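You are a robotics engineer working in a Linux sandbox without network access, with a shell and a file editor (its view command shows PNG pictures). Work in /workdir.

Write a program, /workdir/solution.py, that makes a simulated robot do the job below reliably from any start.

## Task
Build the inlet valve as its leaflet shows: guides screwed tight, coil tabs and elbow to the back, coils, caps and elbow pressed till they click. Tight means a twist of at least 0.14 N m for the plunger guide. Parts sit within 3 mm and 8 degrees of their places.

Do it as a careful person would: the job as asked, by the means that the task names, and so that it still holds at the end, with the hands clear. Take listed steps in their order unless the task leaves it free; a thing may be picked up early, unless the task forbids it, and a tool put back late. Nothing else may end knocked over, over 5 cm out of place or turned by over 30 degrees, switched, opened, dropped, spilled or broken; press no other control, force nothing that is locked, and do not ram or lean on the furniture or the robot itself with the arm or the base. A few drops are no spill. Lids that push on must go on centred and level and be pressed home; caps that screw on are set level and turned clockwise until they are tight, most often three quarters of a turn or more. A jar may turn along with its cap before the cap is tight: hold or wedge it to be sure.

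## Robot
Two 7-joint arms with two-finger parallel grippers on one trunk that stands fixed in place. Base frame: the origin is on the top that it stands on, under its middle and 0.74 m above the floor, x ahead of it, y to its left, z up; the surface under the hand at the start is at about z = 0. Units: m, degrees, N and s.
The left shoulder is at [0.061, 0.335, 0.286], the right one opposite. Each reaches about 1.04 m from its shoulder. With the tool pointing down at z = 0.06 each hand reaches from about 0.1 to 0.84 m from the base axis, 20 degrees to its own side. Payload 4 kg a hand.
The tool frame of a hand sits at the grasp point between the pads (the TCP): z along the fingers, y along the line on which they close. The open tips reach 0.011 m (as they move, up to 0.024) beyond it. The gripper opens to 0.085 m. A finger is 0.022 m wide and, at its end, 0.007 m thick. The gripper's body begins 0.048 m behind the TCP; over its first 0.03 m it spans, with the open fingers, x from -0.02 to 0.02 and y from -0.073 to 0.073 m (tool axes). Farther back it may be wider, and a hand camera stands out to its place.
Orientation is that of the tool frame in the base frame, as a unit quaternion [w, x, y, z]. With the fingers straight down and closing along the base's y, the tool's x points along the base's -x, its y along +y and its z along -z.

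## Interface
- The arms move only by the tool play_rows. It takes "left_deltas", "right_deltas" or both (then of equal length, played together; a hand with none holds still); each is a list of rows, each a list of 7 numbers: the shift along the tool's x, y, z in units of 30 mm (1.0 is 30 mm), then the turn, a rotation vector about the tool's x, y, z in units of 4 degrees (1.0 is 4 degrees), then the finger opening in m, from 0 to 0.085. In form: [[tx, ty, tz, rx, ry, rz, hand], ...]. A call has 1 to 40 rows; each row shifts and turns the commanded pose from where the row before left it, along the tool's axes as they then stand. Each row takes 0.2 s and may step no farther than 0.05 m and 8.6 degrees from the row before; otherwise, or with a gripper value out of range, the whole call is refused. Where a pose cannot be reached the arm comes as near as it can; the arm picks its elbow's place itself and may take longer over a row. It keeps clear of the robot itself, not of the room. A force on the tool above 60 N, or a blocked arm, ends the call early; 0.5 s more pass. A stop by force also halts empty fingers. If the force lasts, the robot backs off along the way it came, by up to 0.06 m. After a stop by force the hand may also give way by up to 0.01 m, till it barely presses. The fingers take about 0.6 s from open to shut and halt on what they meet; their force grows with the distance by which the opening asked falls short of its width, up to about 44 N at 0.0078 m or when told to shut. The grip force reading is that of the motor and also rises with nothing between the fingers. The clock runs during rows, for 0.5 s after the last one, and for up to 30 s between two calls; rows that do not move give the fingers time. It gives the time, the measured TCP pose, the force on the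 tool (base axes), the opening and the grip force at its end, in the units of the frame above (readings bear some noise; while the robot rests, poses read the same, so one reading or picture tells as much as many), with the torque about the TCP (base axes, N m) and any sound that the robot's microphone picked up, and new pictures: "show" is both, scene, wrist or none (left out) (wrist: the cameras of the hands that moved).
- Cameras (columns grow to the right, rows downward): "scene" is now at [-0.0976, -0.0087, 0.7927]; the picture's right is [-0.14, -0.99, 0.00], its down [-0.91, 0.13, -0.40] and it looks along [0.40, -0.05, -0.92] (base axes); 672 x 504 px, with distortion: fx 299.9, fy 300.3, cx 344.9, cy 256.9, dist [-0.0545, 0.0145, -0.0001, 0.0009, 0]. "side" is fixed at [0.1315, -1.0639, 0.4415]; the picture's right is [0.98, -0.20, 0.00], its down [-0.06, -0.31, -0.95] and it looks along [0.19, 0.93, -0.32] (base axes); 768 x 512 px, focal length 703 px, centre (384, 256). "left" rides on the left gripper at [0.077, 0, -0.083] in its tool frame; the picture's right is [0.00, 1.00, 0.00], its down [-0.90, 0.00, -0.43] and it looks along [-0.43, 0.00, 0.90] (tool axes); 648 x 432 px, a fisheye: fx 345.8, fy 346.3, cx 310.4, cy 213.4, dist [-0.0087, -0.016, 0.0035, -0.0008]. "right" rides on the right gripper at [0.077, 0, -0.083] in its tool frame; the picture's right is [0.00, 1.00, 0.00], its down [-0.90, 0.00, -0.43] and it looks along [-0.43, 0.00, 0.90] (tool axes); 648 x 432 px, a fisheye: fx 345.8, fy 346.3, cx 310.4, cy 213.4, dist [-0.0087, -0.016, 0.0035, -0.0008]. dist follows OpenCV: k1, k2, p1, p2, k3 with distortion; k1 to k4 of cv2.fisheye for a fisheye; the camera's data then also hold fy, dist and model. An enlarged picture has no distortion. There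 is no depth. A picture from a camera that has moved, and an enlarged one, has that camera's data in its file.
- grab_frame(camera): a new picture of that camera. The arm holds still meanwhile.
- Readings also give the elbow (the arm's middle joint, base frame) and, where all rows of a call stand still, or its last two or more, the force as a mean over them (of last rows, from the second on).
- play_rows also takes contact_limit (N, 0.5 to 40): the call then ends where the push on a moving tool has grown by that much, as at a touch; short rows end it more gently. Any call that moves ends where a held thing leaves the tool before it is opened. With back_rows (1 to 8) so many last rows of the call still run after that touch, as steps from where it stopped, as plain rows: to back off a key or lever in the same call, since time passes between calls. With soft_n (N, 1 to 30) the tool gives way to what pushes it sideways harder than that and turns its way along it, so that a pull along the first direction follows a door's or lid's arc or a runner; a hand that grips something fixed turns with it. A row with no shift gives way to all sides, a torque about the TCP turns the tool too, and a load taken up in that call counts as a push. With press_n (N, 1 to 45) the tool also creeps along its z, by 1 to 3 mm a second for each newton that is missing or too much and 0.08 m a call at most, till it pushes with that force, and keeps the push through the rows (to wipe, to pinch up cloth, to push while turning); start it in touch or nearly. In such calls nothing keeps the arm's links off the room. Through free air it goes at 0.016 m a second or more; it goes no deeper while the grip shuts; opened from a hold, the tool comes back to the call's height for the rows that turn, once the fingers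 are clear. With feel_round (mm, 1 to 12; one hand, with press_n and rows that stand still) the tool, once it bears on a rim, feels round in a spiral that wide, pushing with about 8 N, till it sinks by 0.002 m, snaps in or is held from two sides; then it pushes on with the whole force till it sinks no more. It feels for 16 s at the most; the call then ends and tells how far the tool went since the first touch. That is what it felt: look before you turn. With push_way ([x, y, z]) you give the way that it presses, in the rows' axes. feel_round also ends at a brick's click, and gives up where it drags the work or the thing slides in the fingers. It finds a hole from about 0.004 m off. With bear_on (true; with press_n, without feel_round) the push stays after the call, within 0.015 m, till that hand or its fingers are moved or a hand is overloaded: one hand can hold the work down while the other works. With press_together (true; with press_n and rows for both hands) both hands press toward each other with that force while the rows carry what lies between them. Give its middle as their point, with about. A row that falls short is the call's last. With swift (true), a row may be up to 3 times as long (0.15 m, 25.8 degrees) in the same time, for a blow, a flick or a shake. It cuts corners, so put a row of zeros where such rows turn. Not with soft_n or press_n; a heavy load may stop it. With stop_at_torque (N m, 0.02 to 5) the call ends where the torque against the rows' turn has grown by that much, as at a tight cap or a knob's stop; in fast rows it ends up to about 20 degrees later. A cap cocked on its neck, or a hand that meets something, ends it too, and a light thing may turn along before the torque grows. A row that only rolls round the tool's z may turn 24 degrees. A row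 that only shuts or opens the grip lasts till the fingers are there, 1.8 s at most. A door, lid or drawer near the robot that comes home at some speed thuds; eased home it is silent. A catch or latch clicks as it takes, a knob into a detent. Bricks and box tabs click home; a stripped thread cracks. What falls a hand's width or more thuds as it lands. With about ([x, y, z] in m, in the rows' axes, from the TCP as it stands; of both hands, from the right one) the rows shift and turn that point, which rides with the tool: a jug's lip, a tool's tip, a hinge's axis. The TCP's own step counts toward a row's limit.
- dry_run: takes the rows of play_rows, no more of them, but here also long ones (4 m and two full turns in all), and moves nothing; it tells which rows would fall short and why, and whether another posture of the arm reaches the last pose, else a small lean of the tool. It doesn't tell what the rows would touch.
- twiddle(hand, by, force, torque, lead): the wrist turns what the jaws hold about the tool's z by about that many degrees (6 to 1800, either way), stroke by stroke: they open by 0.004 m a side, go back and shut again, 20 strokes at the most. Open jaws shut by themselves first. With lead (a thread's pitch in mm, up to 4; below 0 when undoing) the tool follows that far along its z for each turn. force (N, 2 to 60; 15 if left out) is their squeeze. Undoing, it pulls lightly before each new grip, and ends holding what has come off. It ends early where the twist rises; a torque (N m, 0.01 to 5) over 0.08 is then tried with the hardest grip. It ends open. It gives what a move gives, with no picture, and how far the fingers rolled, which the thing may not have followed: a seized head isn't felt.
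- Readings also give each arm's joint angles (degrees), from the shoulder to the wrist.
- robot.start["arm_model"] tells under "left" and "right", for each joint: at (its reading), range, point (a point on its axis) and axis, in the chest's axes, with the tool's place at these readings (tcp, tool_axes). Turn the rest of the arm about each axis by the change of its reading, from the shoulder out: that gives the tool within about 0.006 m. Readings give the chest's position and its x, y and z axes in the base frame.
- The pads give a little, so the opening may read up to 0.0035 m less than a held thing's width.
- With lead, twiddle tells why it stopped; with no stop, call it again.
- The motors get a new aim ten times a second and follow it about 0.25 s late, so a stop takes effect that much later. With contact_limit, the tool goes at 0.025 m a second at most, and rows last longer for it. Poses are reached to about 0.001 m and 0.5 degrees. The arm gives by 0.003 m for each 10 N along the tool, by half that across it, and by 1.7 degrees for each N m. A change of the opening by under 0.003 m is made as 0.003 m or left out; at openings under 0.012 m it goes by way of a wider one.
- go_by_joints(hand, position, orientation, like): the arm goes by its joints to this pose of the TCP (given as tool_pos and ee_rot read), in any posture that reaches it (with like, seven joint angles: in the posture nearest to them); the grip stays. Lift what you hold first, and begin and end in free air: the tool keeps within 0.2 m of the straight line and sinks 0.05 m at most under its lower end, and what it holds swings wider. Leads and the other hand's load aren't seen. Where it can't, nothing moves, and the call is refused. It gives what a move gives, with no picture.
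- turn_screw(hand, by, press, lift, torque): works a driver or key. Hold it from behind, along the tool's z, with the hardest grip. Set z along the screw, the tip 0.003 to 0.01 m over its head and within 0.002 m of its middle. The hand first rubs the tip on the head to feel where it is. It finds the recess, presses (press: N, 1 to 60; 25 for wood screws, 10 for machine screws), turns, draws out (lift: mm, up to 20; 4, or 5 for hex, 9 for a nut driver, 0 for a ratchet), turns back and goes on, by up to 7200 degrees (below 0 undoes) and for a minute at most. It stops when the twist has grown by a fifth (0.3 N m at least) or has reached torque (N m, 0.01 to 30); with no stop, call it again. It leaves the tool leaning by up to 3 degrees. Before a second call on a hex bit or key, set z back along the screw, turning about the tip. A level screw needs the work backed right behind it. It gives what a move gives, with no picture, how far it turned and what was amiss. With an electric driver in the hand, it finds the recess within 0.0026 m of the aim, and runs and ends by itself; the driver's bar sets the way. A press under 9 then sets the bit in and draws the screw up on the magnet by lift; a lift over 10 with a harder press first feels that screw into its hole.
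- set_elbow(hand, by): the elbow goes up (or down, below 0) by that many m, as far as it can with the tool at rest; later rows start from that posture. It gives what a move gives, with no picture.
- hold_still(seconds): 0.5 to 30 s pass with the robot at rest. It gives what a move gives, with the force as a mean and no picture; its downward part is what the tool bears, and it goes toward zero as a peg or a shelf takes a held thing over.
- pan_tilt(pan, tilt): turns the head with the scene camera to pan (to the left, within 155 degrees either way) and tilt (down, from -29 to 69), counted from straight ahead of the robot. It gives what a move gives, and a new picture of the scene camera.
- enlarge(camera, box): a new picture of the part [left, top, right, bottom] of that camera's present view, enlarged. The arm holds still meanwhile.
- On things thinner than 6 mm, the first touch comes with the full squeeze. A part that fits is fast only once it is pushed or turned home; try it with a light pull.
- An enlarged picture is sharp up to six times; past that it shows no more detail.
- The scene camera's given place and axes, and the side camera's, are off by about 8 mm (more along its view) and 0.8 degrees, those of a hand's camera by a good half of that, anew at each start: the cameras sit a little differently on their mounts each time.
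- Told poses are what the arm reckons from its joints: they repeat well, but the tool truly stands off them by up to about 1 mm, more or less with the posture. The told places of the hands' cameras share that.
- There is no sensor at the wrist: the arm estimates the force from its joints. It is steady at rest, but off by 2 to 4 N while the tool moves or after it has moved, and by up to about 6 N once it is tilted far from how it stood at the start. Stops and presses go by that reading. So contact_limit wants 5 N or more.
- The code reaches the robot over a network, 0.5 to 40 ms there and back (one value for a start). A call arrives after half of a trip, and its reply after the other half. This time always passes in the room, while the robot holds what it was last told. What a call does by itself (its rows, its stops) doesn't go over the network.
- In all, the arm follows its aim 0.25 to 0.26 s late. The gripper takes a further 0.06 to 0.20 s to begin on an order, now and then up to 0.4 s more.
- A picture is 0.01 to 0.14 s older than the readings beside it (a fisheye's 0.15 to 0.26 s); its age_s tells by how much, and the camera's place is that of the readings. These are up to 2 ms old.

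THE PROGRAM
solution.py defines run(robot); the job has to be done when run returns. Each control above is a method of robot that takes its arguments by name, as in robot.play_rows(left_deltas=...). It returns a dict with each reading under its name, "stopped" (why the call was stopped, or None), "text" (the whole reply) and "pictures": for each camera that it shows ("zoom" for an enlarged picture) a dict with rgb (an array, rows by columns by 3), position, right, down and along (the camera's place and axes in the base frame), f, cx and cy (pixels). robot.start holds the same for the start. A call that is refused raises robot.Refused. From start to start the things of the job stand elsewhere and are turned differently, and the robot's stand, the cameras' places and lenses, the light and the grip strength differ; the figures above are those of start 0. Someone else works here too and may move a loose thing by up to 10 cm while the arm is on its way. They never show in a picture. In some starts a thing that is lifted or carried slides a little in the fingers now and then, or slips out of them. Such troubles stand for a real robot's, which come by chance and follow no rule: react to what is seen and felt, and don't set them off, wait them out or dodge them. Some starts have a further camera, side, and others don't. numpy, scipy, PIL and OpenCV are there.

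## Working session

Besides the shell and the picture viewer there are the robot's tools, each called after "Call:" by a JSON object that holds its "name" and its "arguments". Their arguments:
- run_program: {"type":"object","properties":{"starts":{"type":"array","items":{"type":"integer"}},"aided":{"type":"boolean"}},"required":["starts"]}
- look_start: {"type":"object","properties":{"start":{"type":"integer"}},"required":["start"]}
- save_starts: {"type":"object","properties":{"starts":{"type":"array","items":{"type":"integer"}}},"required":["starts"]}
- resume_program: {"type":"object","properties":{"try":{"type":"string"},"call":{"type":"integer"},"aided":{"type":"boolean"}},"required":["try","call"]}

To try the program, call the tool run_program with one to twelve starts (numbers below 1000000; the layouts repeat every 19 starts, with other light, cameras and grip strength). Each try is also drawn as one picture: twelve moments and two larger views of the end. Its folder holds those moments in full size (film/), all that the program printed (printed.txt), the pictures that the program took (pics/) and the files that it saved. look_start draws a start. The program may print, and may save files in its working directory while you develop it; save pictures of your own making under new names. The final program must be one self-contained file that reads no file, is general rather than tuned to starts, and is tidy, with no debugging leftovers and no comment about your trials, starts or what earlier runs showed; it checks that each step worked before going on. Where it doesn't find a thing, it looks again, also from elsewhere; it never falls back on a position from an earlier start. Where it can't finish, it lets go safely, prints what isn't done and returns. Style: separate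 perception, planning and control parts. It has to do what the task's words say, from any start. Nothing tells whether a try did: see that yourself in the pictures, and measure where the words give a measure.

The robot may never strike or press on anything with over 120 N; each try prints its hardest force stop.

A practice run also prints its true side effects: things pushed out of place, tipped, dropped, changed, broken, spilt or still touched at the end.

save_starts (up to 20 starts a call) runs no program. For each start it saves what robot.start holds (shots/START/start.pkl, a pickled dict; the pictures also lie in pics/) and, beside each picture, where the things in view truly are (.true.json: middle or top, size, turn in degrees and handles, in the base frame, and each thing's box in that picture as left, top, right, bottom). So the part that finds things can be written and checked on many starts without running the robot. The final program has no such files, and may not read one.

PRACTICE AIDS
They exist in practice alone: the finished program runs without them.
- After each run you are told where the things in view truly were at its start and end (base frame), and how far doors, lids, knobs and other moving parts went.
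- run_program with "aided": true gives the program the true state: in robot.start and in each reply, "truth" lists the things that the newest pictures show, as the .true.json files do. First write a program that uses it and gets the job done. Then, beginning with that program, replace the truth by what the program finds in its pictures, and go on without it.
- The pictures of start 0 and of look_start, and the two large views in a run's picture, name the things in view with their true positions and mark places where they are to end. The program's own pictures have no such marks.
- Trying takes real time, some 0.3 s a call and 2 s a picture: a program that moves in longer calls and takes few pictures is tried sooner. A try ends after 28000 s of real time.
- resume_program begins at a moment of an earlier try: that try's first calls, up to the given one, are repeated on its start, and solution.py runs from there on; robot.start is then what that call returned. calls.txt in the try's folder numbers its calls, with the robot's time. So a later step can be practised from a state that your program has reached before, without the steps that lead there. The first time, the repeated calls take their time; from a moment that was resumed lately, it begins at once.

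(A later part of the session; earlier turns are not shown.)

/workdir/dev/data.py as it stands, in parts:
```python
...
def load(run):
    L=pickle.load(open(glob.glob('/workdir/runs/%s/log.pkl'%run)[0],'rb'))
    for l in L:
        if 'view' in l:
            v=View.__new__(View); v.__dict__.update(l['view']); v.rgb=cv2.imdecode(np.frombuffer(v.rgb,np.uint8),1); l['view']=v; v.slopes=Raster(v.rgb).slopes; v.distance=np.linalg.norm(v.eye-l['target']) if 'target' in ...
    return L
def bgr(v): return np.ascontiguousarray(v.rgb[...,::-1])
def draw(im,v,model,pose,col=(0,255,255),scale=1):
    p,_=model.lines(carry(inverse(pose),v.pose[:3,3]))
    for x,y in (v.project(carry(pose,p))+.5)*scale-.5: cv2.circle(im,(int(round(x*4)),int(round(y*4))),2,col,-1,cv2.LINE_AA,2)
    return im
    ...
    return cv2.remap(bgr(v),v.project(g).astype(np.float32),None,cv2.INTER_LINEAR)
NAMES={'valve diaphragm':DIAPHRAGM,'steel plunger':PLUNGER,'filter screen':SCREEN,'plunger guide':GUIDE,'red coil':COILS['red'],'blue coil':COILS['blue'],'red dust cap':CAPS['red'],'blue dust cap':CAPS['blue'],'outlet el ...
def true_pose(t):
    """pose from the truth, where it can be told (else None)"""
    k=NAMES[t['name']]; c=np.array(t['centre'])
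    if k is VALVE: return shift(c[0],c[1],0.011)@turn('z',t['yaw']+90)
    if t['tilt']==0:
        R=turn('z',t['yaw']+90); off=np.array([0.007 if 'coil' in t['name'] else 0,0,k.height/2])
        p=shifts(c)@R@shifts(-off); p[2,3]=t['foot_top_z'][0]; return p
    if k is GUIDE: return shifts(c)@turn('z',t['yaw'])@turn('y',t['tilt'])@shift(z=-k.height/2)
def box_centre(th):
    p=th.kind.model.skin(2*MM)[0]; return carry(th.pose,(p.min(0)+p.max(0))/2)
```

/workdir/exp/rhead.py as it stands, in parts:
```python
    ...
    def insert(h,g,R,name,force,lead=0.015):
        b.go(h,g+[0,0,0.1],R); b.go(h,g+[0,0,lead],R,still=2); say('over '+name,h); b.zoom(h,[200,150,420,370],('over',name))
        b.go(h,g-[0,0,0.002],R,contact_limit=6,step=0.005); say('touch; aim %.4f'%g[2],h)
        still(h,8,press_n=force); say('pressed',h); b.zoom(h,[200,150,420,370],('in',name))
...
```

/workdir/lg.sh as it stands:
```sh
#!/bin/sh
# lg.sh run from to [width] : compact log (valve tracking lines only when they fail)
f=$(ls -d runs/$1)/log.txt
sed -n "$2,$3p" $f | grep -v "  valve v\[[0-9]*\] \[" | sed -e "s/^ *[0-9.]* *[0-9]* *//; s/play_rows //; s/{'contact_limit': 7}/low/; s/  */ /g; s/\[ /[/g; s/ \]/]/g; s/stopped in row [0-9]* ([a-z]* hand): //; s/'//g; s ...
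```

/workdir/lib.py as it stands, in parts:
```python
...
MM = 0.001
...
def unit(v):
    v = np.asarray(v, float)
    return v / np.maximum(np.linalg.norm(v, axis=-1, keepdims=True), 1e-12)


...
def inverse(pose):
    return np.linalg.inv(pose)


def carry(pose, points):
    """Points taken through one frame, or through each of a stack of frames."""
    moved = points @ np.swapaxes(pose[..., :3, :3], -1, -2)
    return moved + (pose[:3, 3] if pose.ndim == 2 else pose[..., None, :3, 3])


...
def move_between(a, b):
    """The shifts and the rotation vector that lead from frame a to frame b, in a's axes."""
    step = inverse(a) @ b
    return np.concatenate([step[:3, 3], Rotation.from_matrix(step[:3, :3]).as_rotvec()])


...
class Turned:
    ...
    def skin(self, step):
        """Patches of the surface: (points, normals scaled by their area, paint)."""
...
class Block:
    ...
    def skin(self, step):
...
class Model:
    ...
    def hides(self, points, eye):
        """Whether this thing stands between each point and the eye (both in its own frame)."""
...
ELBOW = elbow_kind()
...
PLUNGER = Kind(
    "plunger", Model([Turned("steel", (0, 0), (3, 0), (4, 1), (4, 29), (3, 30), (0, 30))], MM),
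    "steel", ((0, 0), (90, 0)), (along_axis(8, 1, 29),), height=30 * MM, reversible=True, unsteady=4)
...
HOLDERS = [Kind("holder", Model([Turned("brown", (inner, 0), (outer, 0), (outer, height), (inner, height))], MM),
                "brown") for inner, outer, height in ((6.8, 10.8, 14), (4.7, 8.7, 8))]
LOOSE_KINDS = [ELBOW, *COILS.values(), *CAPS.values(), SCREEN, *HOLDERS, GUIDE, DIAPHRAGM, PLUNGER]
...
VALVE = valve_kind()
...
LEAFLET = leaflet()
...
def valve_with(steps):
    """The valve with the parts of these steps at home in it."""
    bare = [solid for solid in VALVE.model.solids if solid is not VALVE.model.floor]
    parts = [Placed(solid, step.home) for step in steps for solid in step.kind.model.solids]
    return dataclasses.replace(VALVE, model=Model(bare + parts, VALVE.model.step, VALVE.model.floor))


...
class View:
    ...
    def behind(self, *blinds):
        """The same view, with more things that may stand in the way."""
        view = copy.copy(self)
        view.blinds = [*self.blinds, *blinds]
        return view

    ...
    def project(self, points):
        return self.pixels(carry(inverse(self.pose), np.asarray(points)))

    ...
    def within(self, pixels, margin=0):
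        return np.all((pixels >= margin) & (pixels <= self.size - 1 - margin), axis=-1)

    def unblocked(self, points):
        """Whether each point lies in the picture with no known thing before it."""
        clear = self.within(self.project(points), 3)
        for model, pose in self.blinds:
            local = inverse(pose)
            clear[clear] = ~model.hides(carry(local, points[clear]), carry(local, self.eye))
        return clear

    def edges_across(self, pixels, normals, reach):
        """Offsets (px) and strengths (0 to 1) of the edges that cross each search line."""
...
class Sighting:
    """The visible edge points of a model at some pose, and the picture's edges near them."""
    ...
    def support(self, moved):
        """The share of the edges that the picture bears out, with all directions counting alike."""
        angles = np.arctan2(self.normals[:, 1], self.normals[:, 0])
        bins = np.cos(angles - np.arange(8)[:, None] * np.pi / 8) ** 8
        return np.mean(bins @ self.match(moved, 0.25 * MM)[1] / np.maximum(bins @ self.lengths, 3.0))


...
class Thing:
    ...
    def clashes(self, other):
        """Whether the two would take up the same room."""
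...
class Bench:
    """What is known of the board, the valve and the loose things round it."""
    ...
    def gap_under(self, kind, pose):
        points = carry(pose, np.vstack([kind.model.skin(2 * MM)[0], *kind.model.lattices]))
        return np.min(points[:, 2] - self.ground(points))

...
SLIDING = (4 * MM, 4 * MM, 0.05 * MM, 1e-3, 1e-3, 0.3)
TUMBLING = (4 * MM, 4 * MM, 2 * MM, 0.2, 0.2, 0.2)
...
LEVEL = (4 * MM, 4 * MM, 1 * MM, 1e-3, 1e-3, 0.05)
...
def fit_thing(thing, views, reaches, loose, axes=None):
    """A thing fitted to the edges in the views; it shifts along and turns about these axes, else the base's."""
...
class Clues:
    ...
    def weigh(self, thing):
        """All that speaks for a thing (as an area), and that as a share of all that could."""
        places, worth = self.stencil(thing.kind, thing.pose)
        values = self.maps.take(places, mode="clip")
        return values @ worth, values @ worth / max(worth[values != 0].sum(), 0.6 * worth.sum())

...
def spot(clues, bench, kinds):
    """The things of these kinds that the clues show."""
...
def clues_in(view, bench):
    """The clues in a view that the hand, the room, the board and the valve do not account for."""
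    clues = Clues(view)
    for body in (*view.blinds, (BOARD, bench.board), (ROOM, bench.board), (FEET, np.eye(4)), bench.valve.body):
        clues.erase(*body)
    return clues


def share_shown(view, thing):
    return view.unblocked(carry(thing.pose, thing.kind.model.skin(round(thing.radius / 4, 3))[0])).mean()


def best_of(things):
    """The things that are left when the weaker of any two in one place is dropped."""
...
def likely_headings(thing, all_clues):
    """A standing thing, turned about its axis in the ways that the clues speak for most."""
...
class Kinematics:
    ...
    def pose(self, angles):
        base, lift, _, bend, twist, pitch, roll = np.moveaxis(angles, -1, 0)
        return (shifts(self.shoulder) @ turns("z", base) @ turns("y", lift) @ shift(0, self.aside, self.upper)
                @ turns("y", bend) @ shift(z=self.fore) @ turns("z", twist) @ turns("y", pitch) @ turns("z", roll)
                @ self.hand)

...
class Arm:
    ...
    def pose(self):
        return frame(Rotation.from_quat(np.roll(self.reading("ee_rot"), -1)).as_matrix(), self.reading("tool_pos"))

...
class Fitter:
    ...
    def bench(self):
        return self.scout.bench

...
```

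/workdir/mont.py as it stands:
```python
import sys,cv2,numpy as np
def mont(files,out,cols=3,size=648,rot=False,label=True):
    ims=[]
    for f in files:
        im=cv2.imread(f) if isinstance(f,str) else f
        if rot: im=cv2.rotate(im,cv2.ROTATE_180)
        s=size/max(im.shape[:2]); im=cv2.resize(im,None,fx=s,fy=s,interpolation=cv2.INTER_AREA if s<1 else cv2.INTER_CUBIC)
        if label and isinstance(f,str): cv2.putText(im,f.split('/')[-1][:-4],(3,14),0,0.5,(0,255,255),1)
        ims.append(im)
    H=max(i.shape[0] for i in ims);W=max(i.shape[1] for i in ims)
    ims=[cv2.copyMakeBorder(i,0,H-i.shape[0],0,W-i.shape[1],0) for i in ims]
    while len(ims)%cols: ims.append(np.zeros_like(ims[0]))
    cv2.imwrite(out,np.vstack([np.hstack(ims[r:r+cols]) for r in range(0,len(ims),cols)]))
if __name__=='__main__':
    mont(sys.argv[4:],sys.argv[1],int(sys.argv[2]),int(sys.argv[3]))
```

View /workdir/pics/a.png

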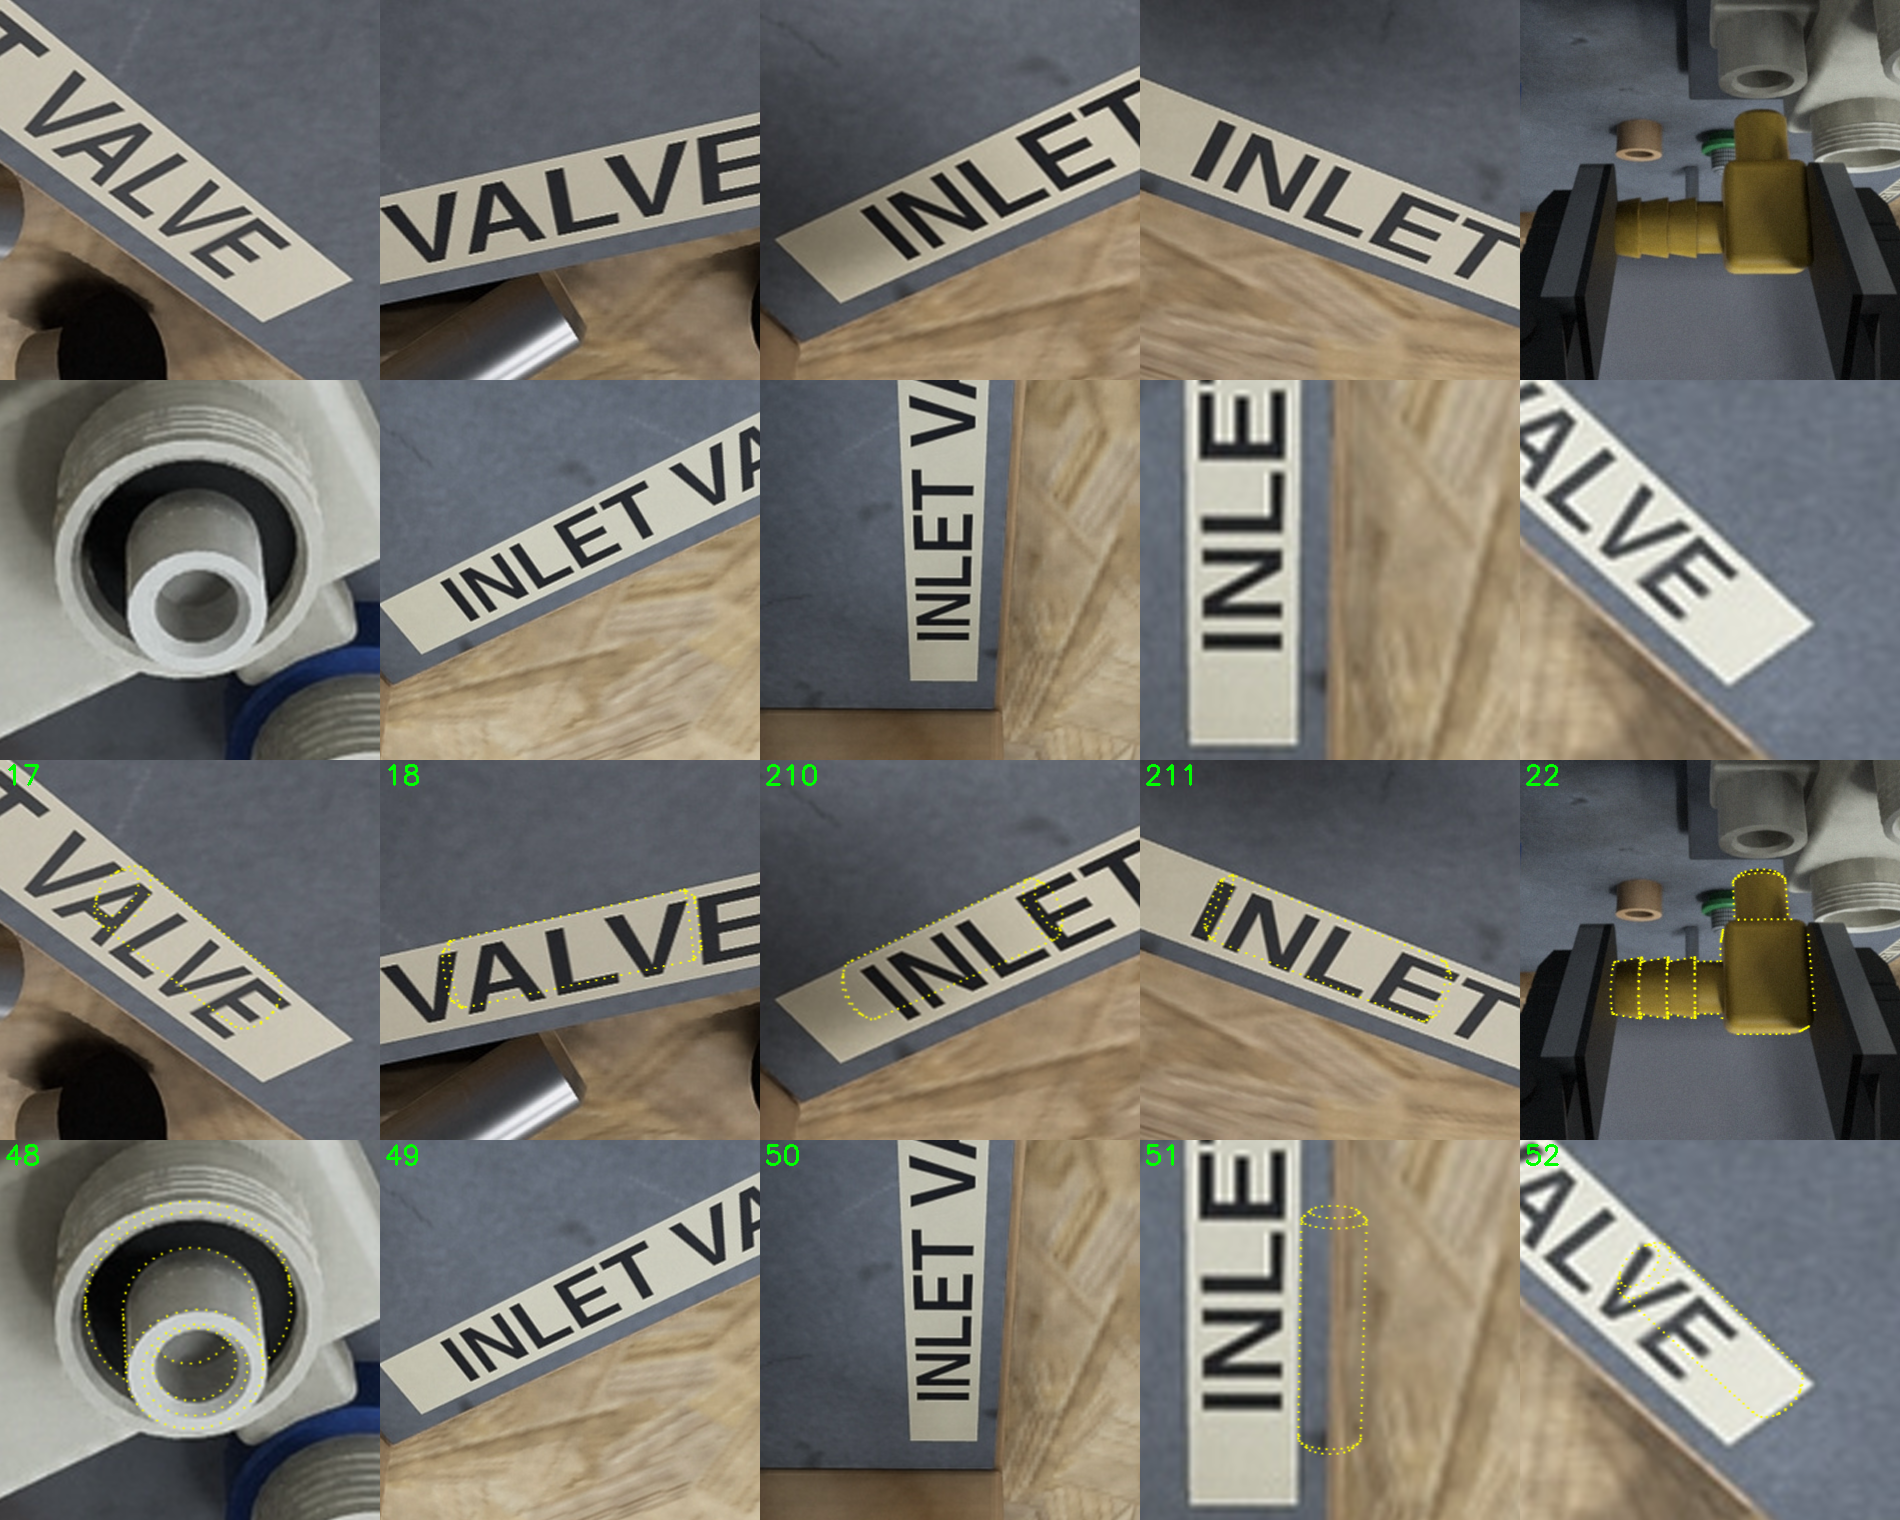

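```bash
cd /workdir && cat > dev/studies.py <<'E'
"""features of all study candidates in logged runs -> dev/studies_<n>.pkl"""
import sys,re,os; sys.path.insert(0,'dev')
from data import *
import lib
def clutter(thing, view, blur=0.35*MM):
    points, normals, _ = thing.kind.model.skin(1.5*MM)
    eye = carry(inverse(thing.pose), view.eye); n = unit(normals)
    keep = (np.sum(n*unit(eye-points),1) > .4) & (np.abs(n[:,2]) < .3)
    keep[keep] = ~thing.kind.model.hides(points[keep], eye)
    lines = view.project(carry(thing.pose, thing.kind.model.lines(eye)[0]))
    P = carry(thing.pose, points[keep]); P = P[view.unblocked(P)]; px = view.project(P)
    scale = view.focal/np.linalg.norm(view.eye-thing.middle)
    far = np.linalg.norm(px[:,None]-lines,axis=-1).min(1) > 1.3*MM*scale if len(px) else np.zeros(0,bool)
    if far.sum()<5: return 0.
    px=px[far]; way = unit(view.project(P[far]+1e-4*thing.pose[:3,2])-px)
    off, st = view.edges_across(px, way, 3)
    return st.max(1).mean()
def pairs(run):
    txt=open('runs/%s/log.txt'%run).read()
    return [tuple(map(int,m)) for m in re.findall(r'study v\[(\d+), (\d+)\]',txt)]
if __name__=='__main__':
  out=[]
  for run in sys.argv[2:]:
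    L=load(run); seen=[]
    for a,b in pairs(run):
        l=L[a]; 
        if sum(np.linalg.norm(l['target']-s)<.01 for s in seen)>=3: continue
        seen.append(l['target'])
        views=[L[a]['view'],L[b]['view']]; bench=Bench(l['board'],Thing(valve_with(tuple(LEAFLET[k] for k in l['fitted'])),l['valve']))
        T={tuple(t['centre']):t for t in (L[a]['truth'] or [])+(L[b]['truth'] or []) if t['name'] in NAMES and t['name']!='valve body'}.values()
        all_clues=[clues_in(v,bench) for v in views]
        guesses=[t for c in all_clues for t in spot(c,bench,LOOSE_KINDS) if all(share_shown(v,t)>.7 for v in views)]
        extra=[Thing(PLUNGER,true_pose(t)) for t in T if t['name']=='steel plunger' and t['tilt']==0 and np.linalg.norm(np.array(t['centre'])[:2]-l['valve'][:2,3])>.06]
        extra=[t for t in extra if all(share_shown(v,t)>.7 for v in views)]
        landmarks=[t for t in best_of(guesses) if t.sure]+[bench.valve]
        for g in guesses+extra:
            if g.kind in HOLDERS: continue
            blinds=[o.body for o in landmarks if not o.clashes(g)]
            st,partial=g.tilt<1,[v.behind(*blinds) for v in views]
            th=max((fit_thing(s,partial,(3,2,1),SLIDING if st else TUMBLING) for s in (likely_headings(g,all_clues)[:2] if st else [g])),key=lambda t:t.support)
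            th.score,th.share=np.mean([c.weigh(th) for c in all_clues],axis=0)
            sup=[Sighting(v,th.kind.model,inverse(v.pose)@th.pose,1*MM) for v in partial]; sup=[s.support(np.zeros(len(s.points))) for s in sup]
            d=min([np.linalg.norm(box_centre(th)-t['centre']) for t in T if NAMES[t['name']] is th.kind]+[1])
            other=min([np.linalg.norm(box_centre(th)-t['centre']) for t in T]+[1])
            out.append(dict(run=run,v=(a,b),kind=th.kind.name,pose=th.pose,tilt=th.tilt,sup=sup,share=th.share,gap=bench.gap_under(th.kind,th.pose),clutter=[clutter(th,v) for v in partial],d=d,other=other,extra=g in extra,clash=th.clashes(bench.valve),mid=th.middle))
    print(run,len(out),flush=True)
  pickle.dump(out,open('dev/studies_%s.pkl'%sys.argv[1],'wb'))
E
ls runs | grep 023; export OMP_NUM_THREADS=1 OPENBLAS_NUM_THREADS=1; (timeout 570 python3 dev/studies.py a 024_start58 024_start59 024_start61 024_start63 024_start67 > /tmp/a.txt 2>&1 &  timeout 570 python3 dev/studies.py b 024_start62 024_start66 024_start72 > /tmp/b.txt 2>&1; wait); cat /tmp/a.txt /tmp/b.txt
```

```text
023_start39
023_start40
023_start41
023_start42
023_start43
023_start44
023_start45
023_start46
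023_start47
023_start48
023_start49
023_start53
024_start58 79
024_start59 142
024_start61 688
024_start63 756
024_start67 857
024_start62 519
024_start66 642
024_start72 743
```

```bash
cd /workdir && export OMP_NUM_THREADS=1 OPENBLAS_NUM_THREADS=1; ls -la runs/023*/log.pkl | awk '{print $5,$9}'; (timeout 570 python3 dev/studies.py c $(ls runs/023*/log.pkl | cut -d/ -f2 | head -5) > /tmp/a.txt 2>&1 &  timeout 570 python3 dev/studies.py d $(ls runs/023*/log.pkl | cut -d/ -f2 | tail -n +6) > /tmp/b.txt 2>&1; wait); tail -3 /tmp/a.txt /tmp/b.txt
cat > dev/st_plot.py <<'E'
import pickle,glob,numpy as np,cv2
R=sum((pickle.load(open(f,'rb')) for f in sorted(glob.glob('dev/studies_*.pkl'))),[])
R=[r for r in R if r['gap']>-.003 and not r['clash']]
kinds=['plunger','diaphragm','guide','screen','coil','cap','elbow']
im=np.full((2*330,7*270,3),255,np.uint8)
for i,k in enumerate(kinds):
    for j,(fx,fy) in enumerate([(lambda r:np.mean(r['sup']),lambda r:r['share']),(lambda r:np.mean(r['sup']),lambda r:np.mean(r['clutter']))]):
        ox,oy=i*270+10,j*330+320
        for t in np.arange(0,1,.1): cv2.line(im,(ox+int(t*280),oy),(ox+int(t*280),oy-300),(220,220,220)); cv2.line(im,(ox,oy-int(t*300)),(ox+252,oy-int(t*300)),(220,220,220))
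        cv2.putText(im,k,(ox,oy-295),0,.6,(0,0,0),1)
        for r in R:
            if r['kind'].split()[-1]==k:
                col=(0,160,0) if r['d']<.004 else (200,120,0) if r['other']<.025 else (0,0,255)
                cv2.circle(im,(ox+int(fx(r)*280),oy-int(fy(r)*300)),3 if r['extra'] else 2,col,1 if r['extra'] else -1)
cv2.imwrite('pics/a.png',im)
E
python3 dev/st_plot.py
```

```text
5850365 runs/023_start39/log.pkl
12626648 runs/023_start41/log.pkl
4830865 runs/023_start49/log.pkltail: option used in invalid context -- 3
```

View /workdir/pics/a.png

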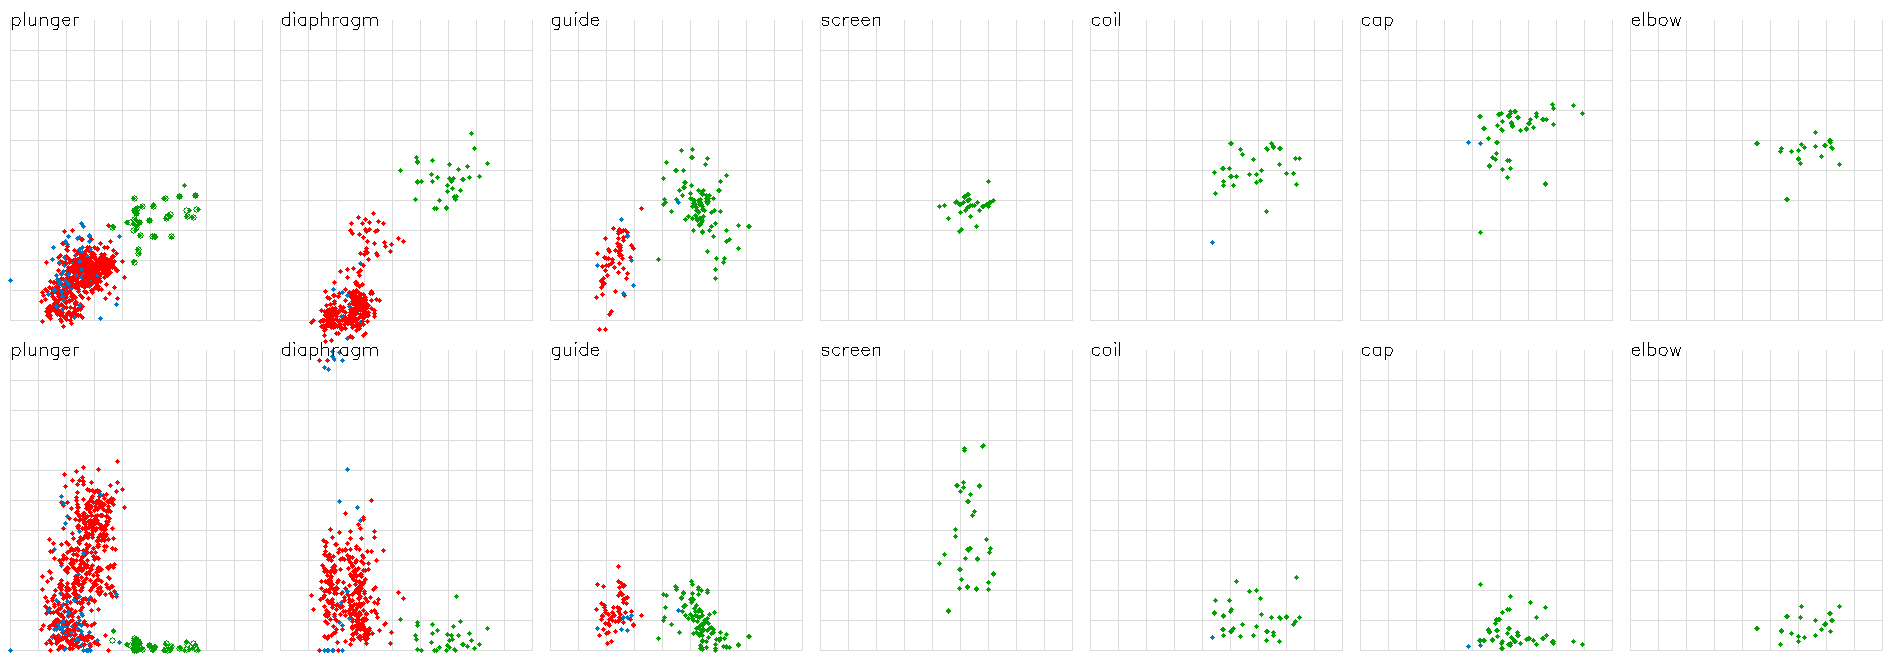

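```bash
cd /workdir && ./lg.sh 024_start62 1 22 200; python3 - <<'E'
import sys; sys.path.insert(0,'dev')
from data import *
ims=[]
L=load('024_start62')
for i in range(0,17):
    v=L[i]['view']; p=v.project(np.array([.147,-.396,.016]))
    if v.within(p):
        im=bgr(v); cv2.circle(im,tuple(int(x) for x in p),50,(0,255,0),1)
        for k,q in L[i]['fits']: draw(im,v,LOOSE_KINDS[k].model,q)
        cv2.putText(im,str(i),(4,24),0,.9,(0,255,0),2); ims.append(im)
L=load('024_start66'); l=L[22]; im=bgr(l['view']); draw(im,l['view'],VALVE.model,l['valve'],(255,0,255)); ims.append(im)
v=l['view'].behind((ELBOW.model,l['view'].tool@l['load'][1]))
for re in ((2.5,1.5,1),(9,6,4,2.5,1.5,1)):
    f=fit_thing(Thing(VALVE,l['valve']),[v],re,LEVEL); print(f.support,move_between(l['valve'],f.pose)*1e3)
mont(ims,'pics/a.png',len(ims),648)
E
```

```text
#1 l go_by_joints {} [359.2 469.3 479.4] F [-0.7 -2.1 -1.8] Tz -0.03 w 85.2 g 0.0 
#2 r go_by_joints {} [360.5 -469 480.] F [0.5 1.4 -3.1] Tz -0.13 w 85.2 g 0.0 
calibrate [0.5 5.7 0.6 -0.1 0.1 -0.5] valve@[271.2 -78.9 34.] sup 0.47 sh 0.00
calibrate [2.7 -2 -3.9 0.1 0.2 -0.2] valve@[270.8 -77.3 34.] sup 0.39 sh 0.00
study v[15, 16] guide@[136 -132.8 13.8] tilt 106 hd -30 sup 0.52 sh 0.36
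dry 14: the arm would meet the J [62 45 -17 74 0 62 -89.]
study v[17, 18] plunger@[195.2 163.6 15.] tilt 90 hd 90 sup 0.36 sh 0.21; plunger@[192.8 229.6 16.3] tilt 84 hd 88 sup 0.27 sh 0.23
study v[19, 20] red cap@[151.1 -11 16.5] sup 0.34 sh 0.64; guide@[164.5 17 17.5] tilt 90 hd -84 sup 0.58 sh 0.12
stock wanting {red coil: 1}
=== DO elbow (outlet) attempt 0 call 110 MB 295
study v[21, 22] elbow@[373.1 141.1 20.1] tilt 90 hd -30 sup 0.65 sh 0.59
plan right final False lean 1/0 open 57.2/57.2 cost 5.4 goal [413.7 -76.9 19.2] grip [11.6 -16.9 25.] TRUE [374 138 20.] tilt 90 yaw -44.0
hoverfit v[23] [-0.5 -1.6 0.] 0.74 was 0.65
#131 r low [376.4 145.7 36.7] F [0.2 0.8 2.1] Tz -0.02 w 57.2 g 0.1 
grip 32.2 -> 41.2 g 52.0 F [-0.2 0.4 1.1] Tz 0.02
load v[24] [0.5 -1 0.4] 0 0.65 true-it [0.1 1 -0.8] tilt 89/91
#141 r low [421 -51.3 36.9] F [-0.2 -0.2 2.4] Tz 0.01 w 41.2 g 51.6 
grip 57.2 -> 56.8 g 0.1 F [0 0.4 0.3] Tz 0.0
study v[25, 26] elbow@[422.2 -56.9 20.1] tilt 90 hd 10 sup 0.65 sh 0.55
plan left final True lean 60/30 open 57.2/57.2 cost 3.3 goal [318.8 -77.2 36.] grip [11.6 -14.2 37.5] TRUE [422 -59 20.] tilt 90 yaw 179.0
hoverfit v[27] [-0.1 -0.2 0.] 0.75 was 0.65
#165 l low [419 -36.8 34.5] F [-1.5 -2.3 0.1] Tz 0.24 w 57.2 g 0.1 
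0.36488984876085867 [-0.1413 -0.788   0.7065 -0.1184  0.0757 -9.2079]
0.3694960357363041 [-0.1542 -0.7419  0.6599 -0.104   0.0655 -9.2198]
```

View /workdir/pics/a.png

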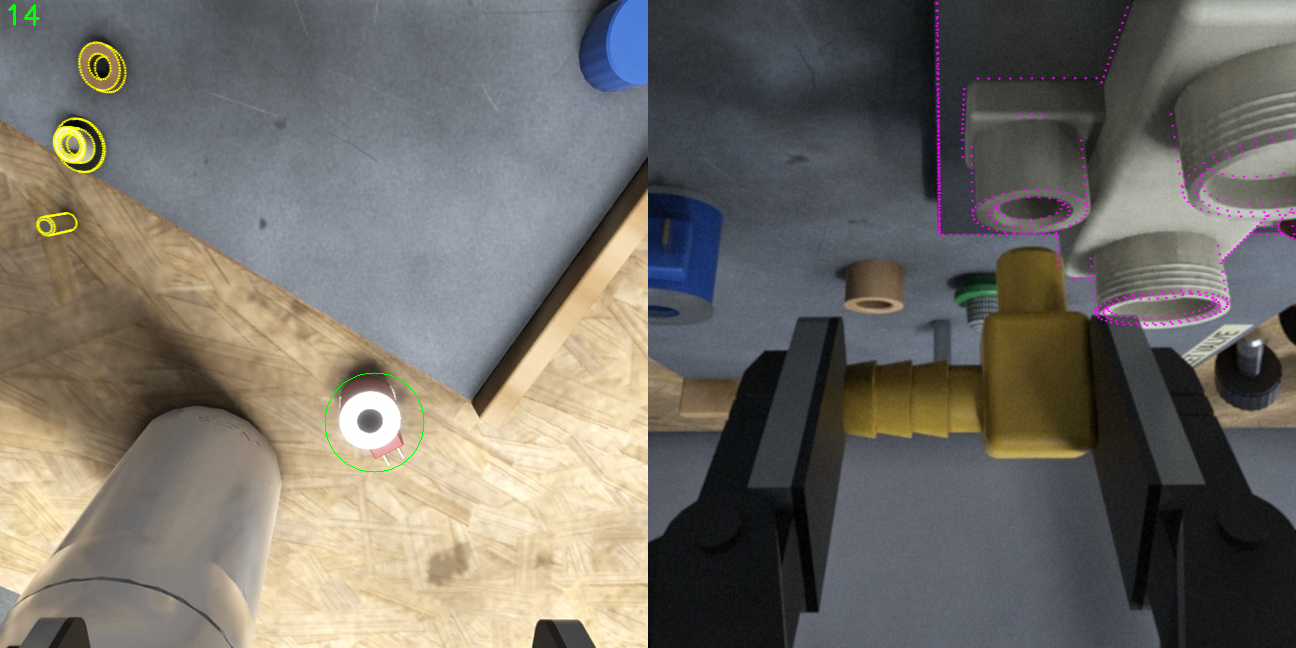

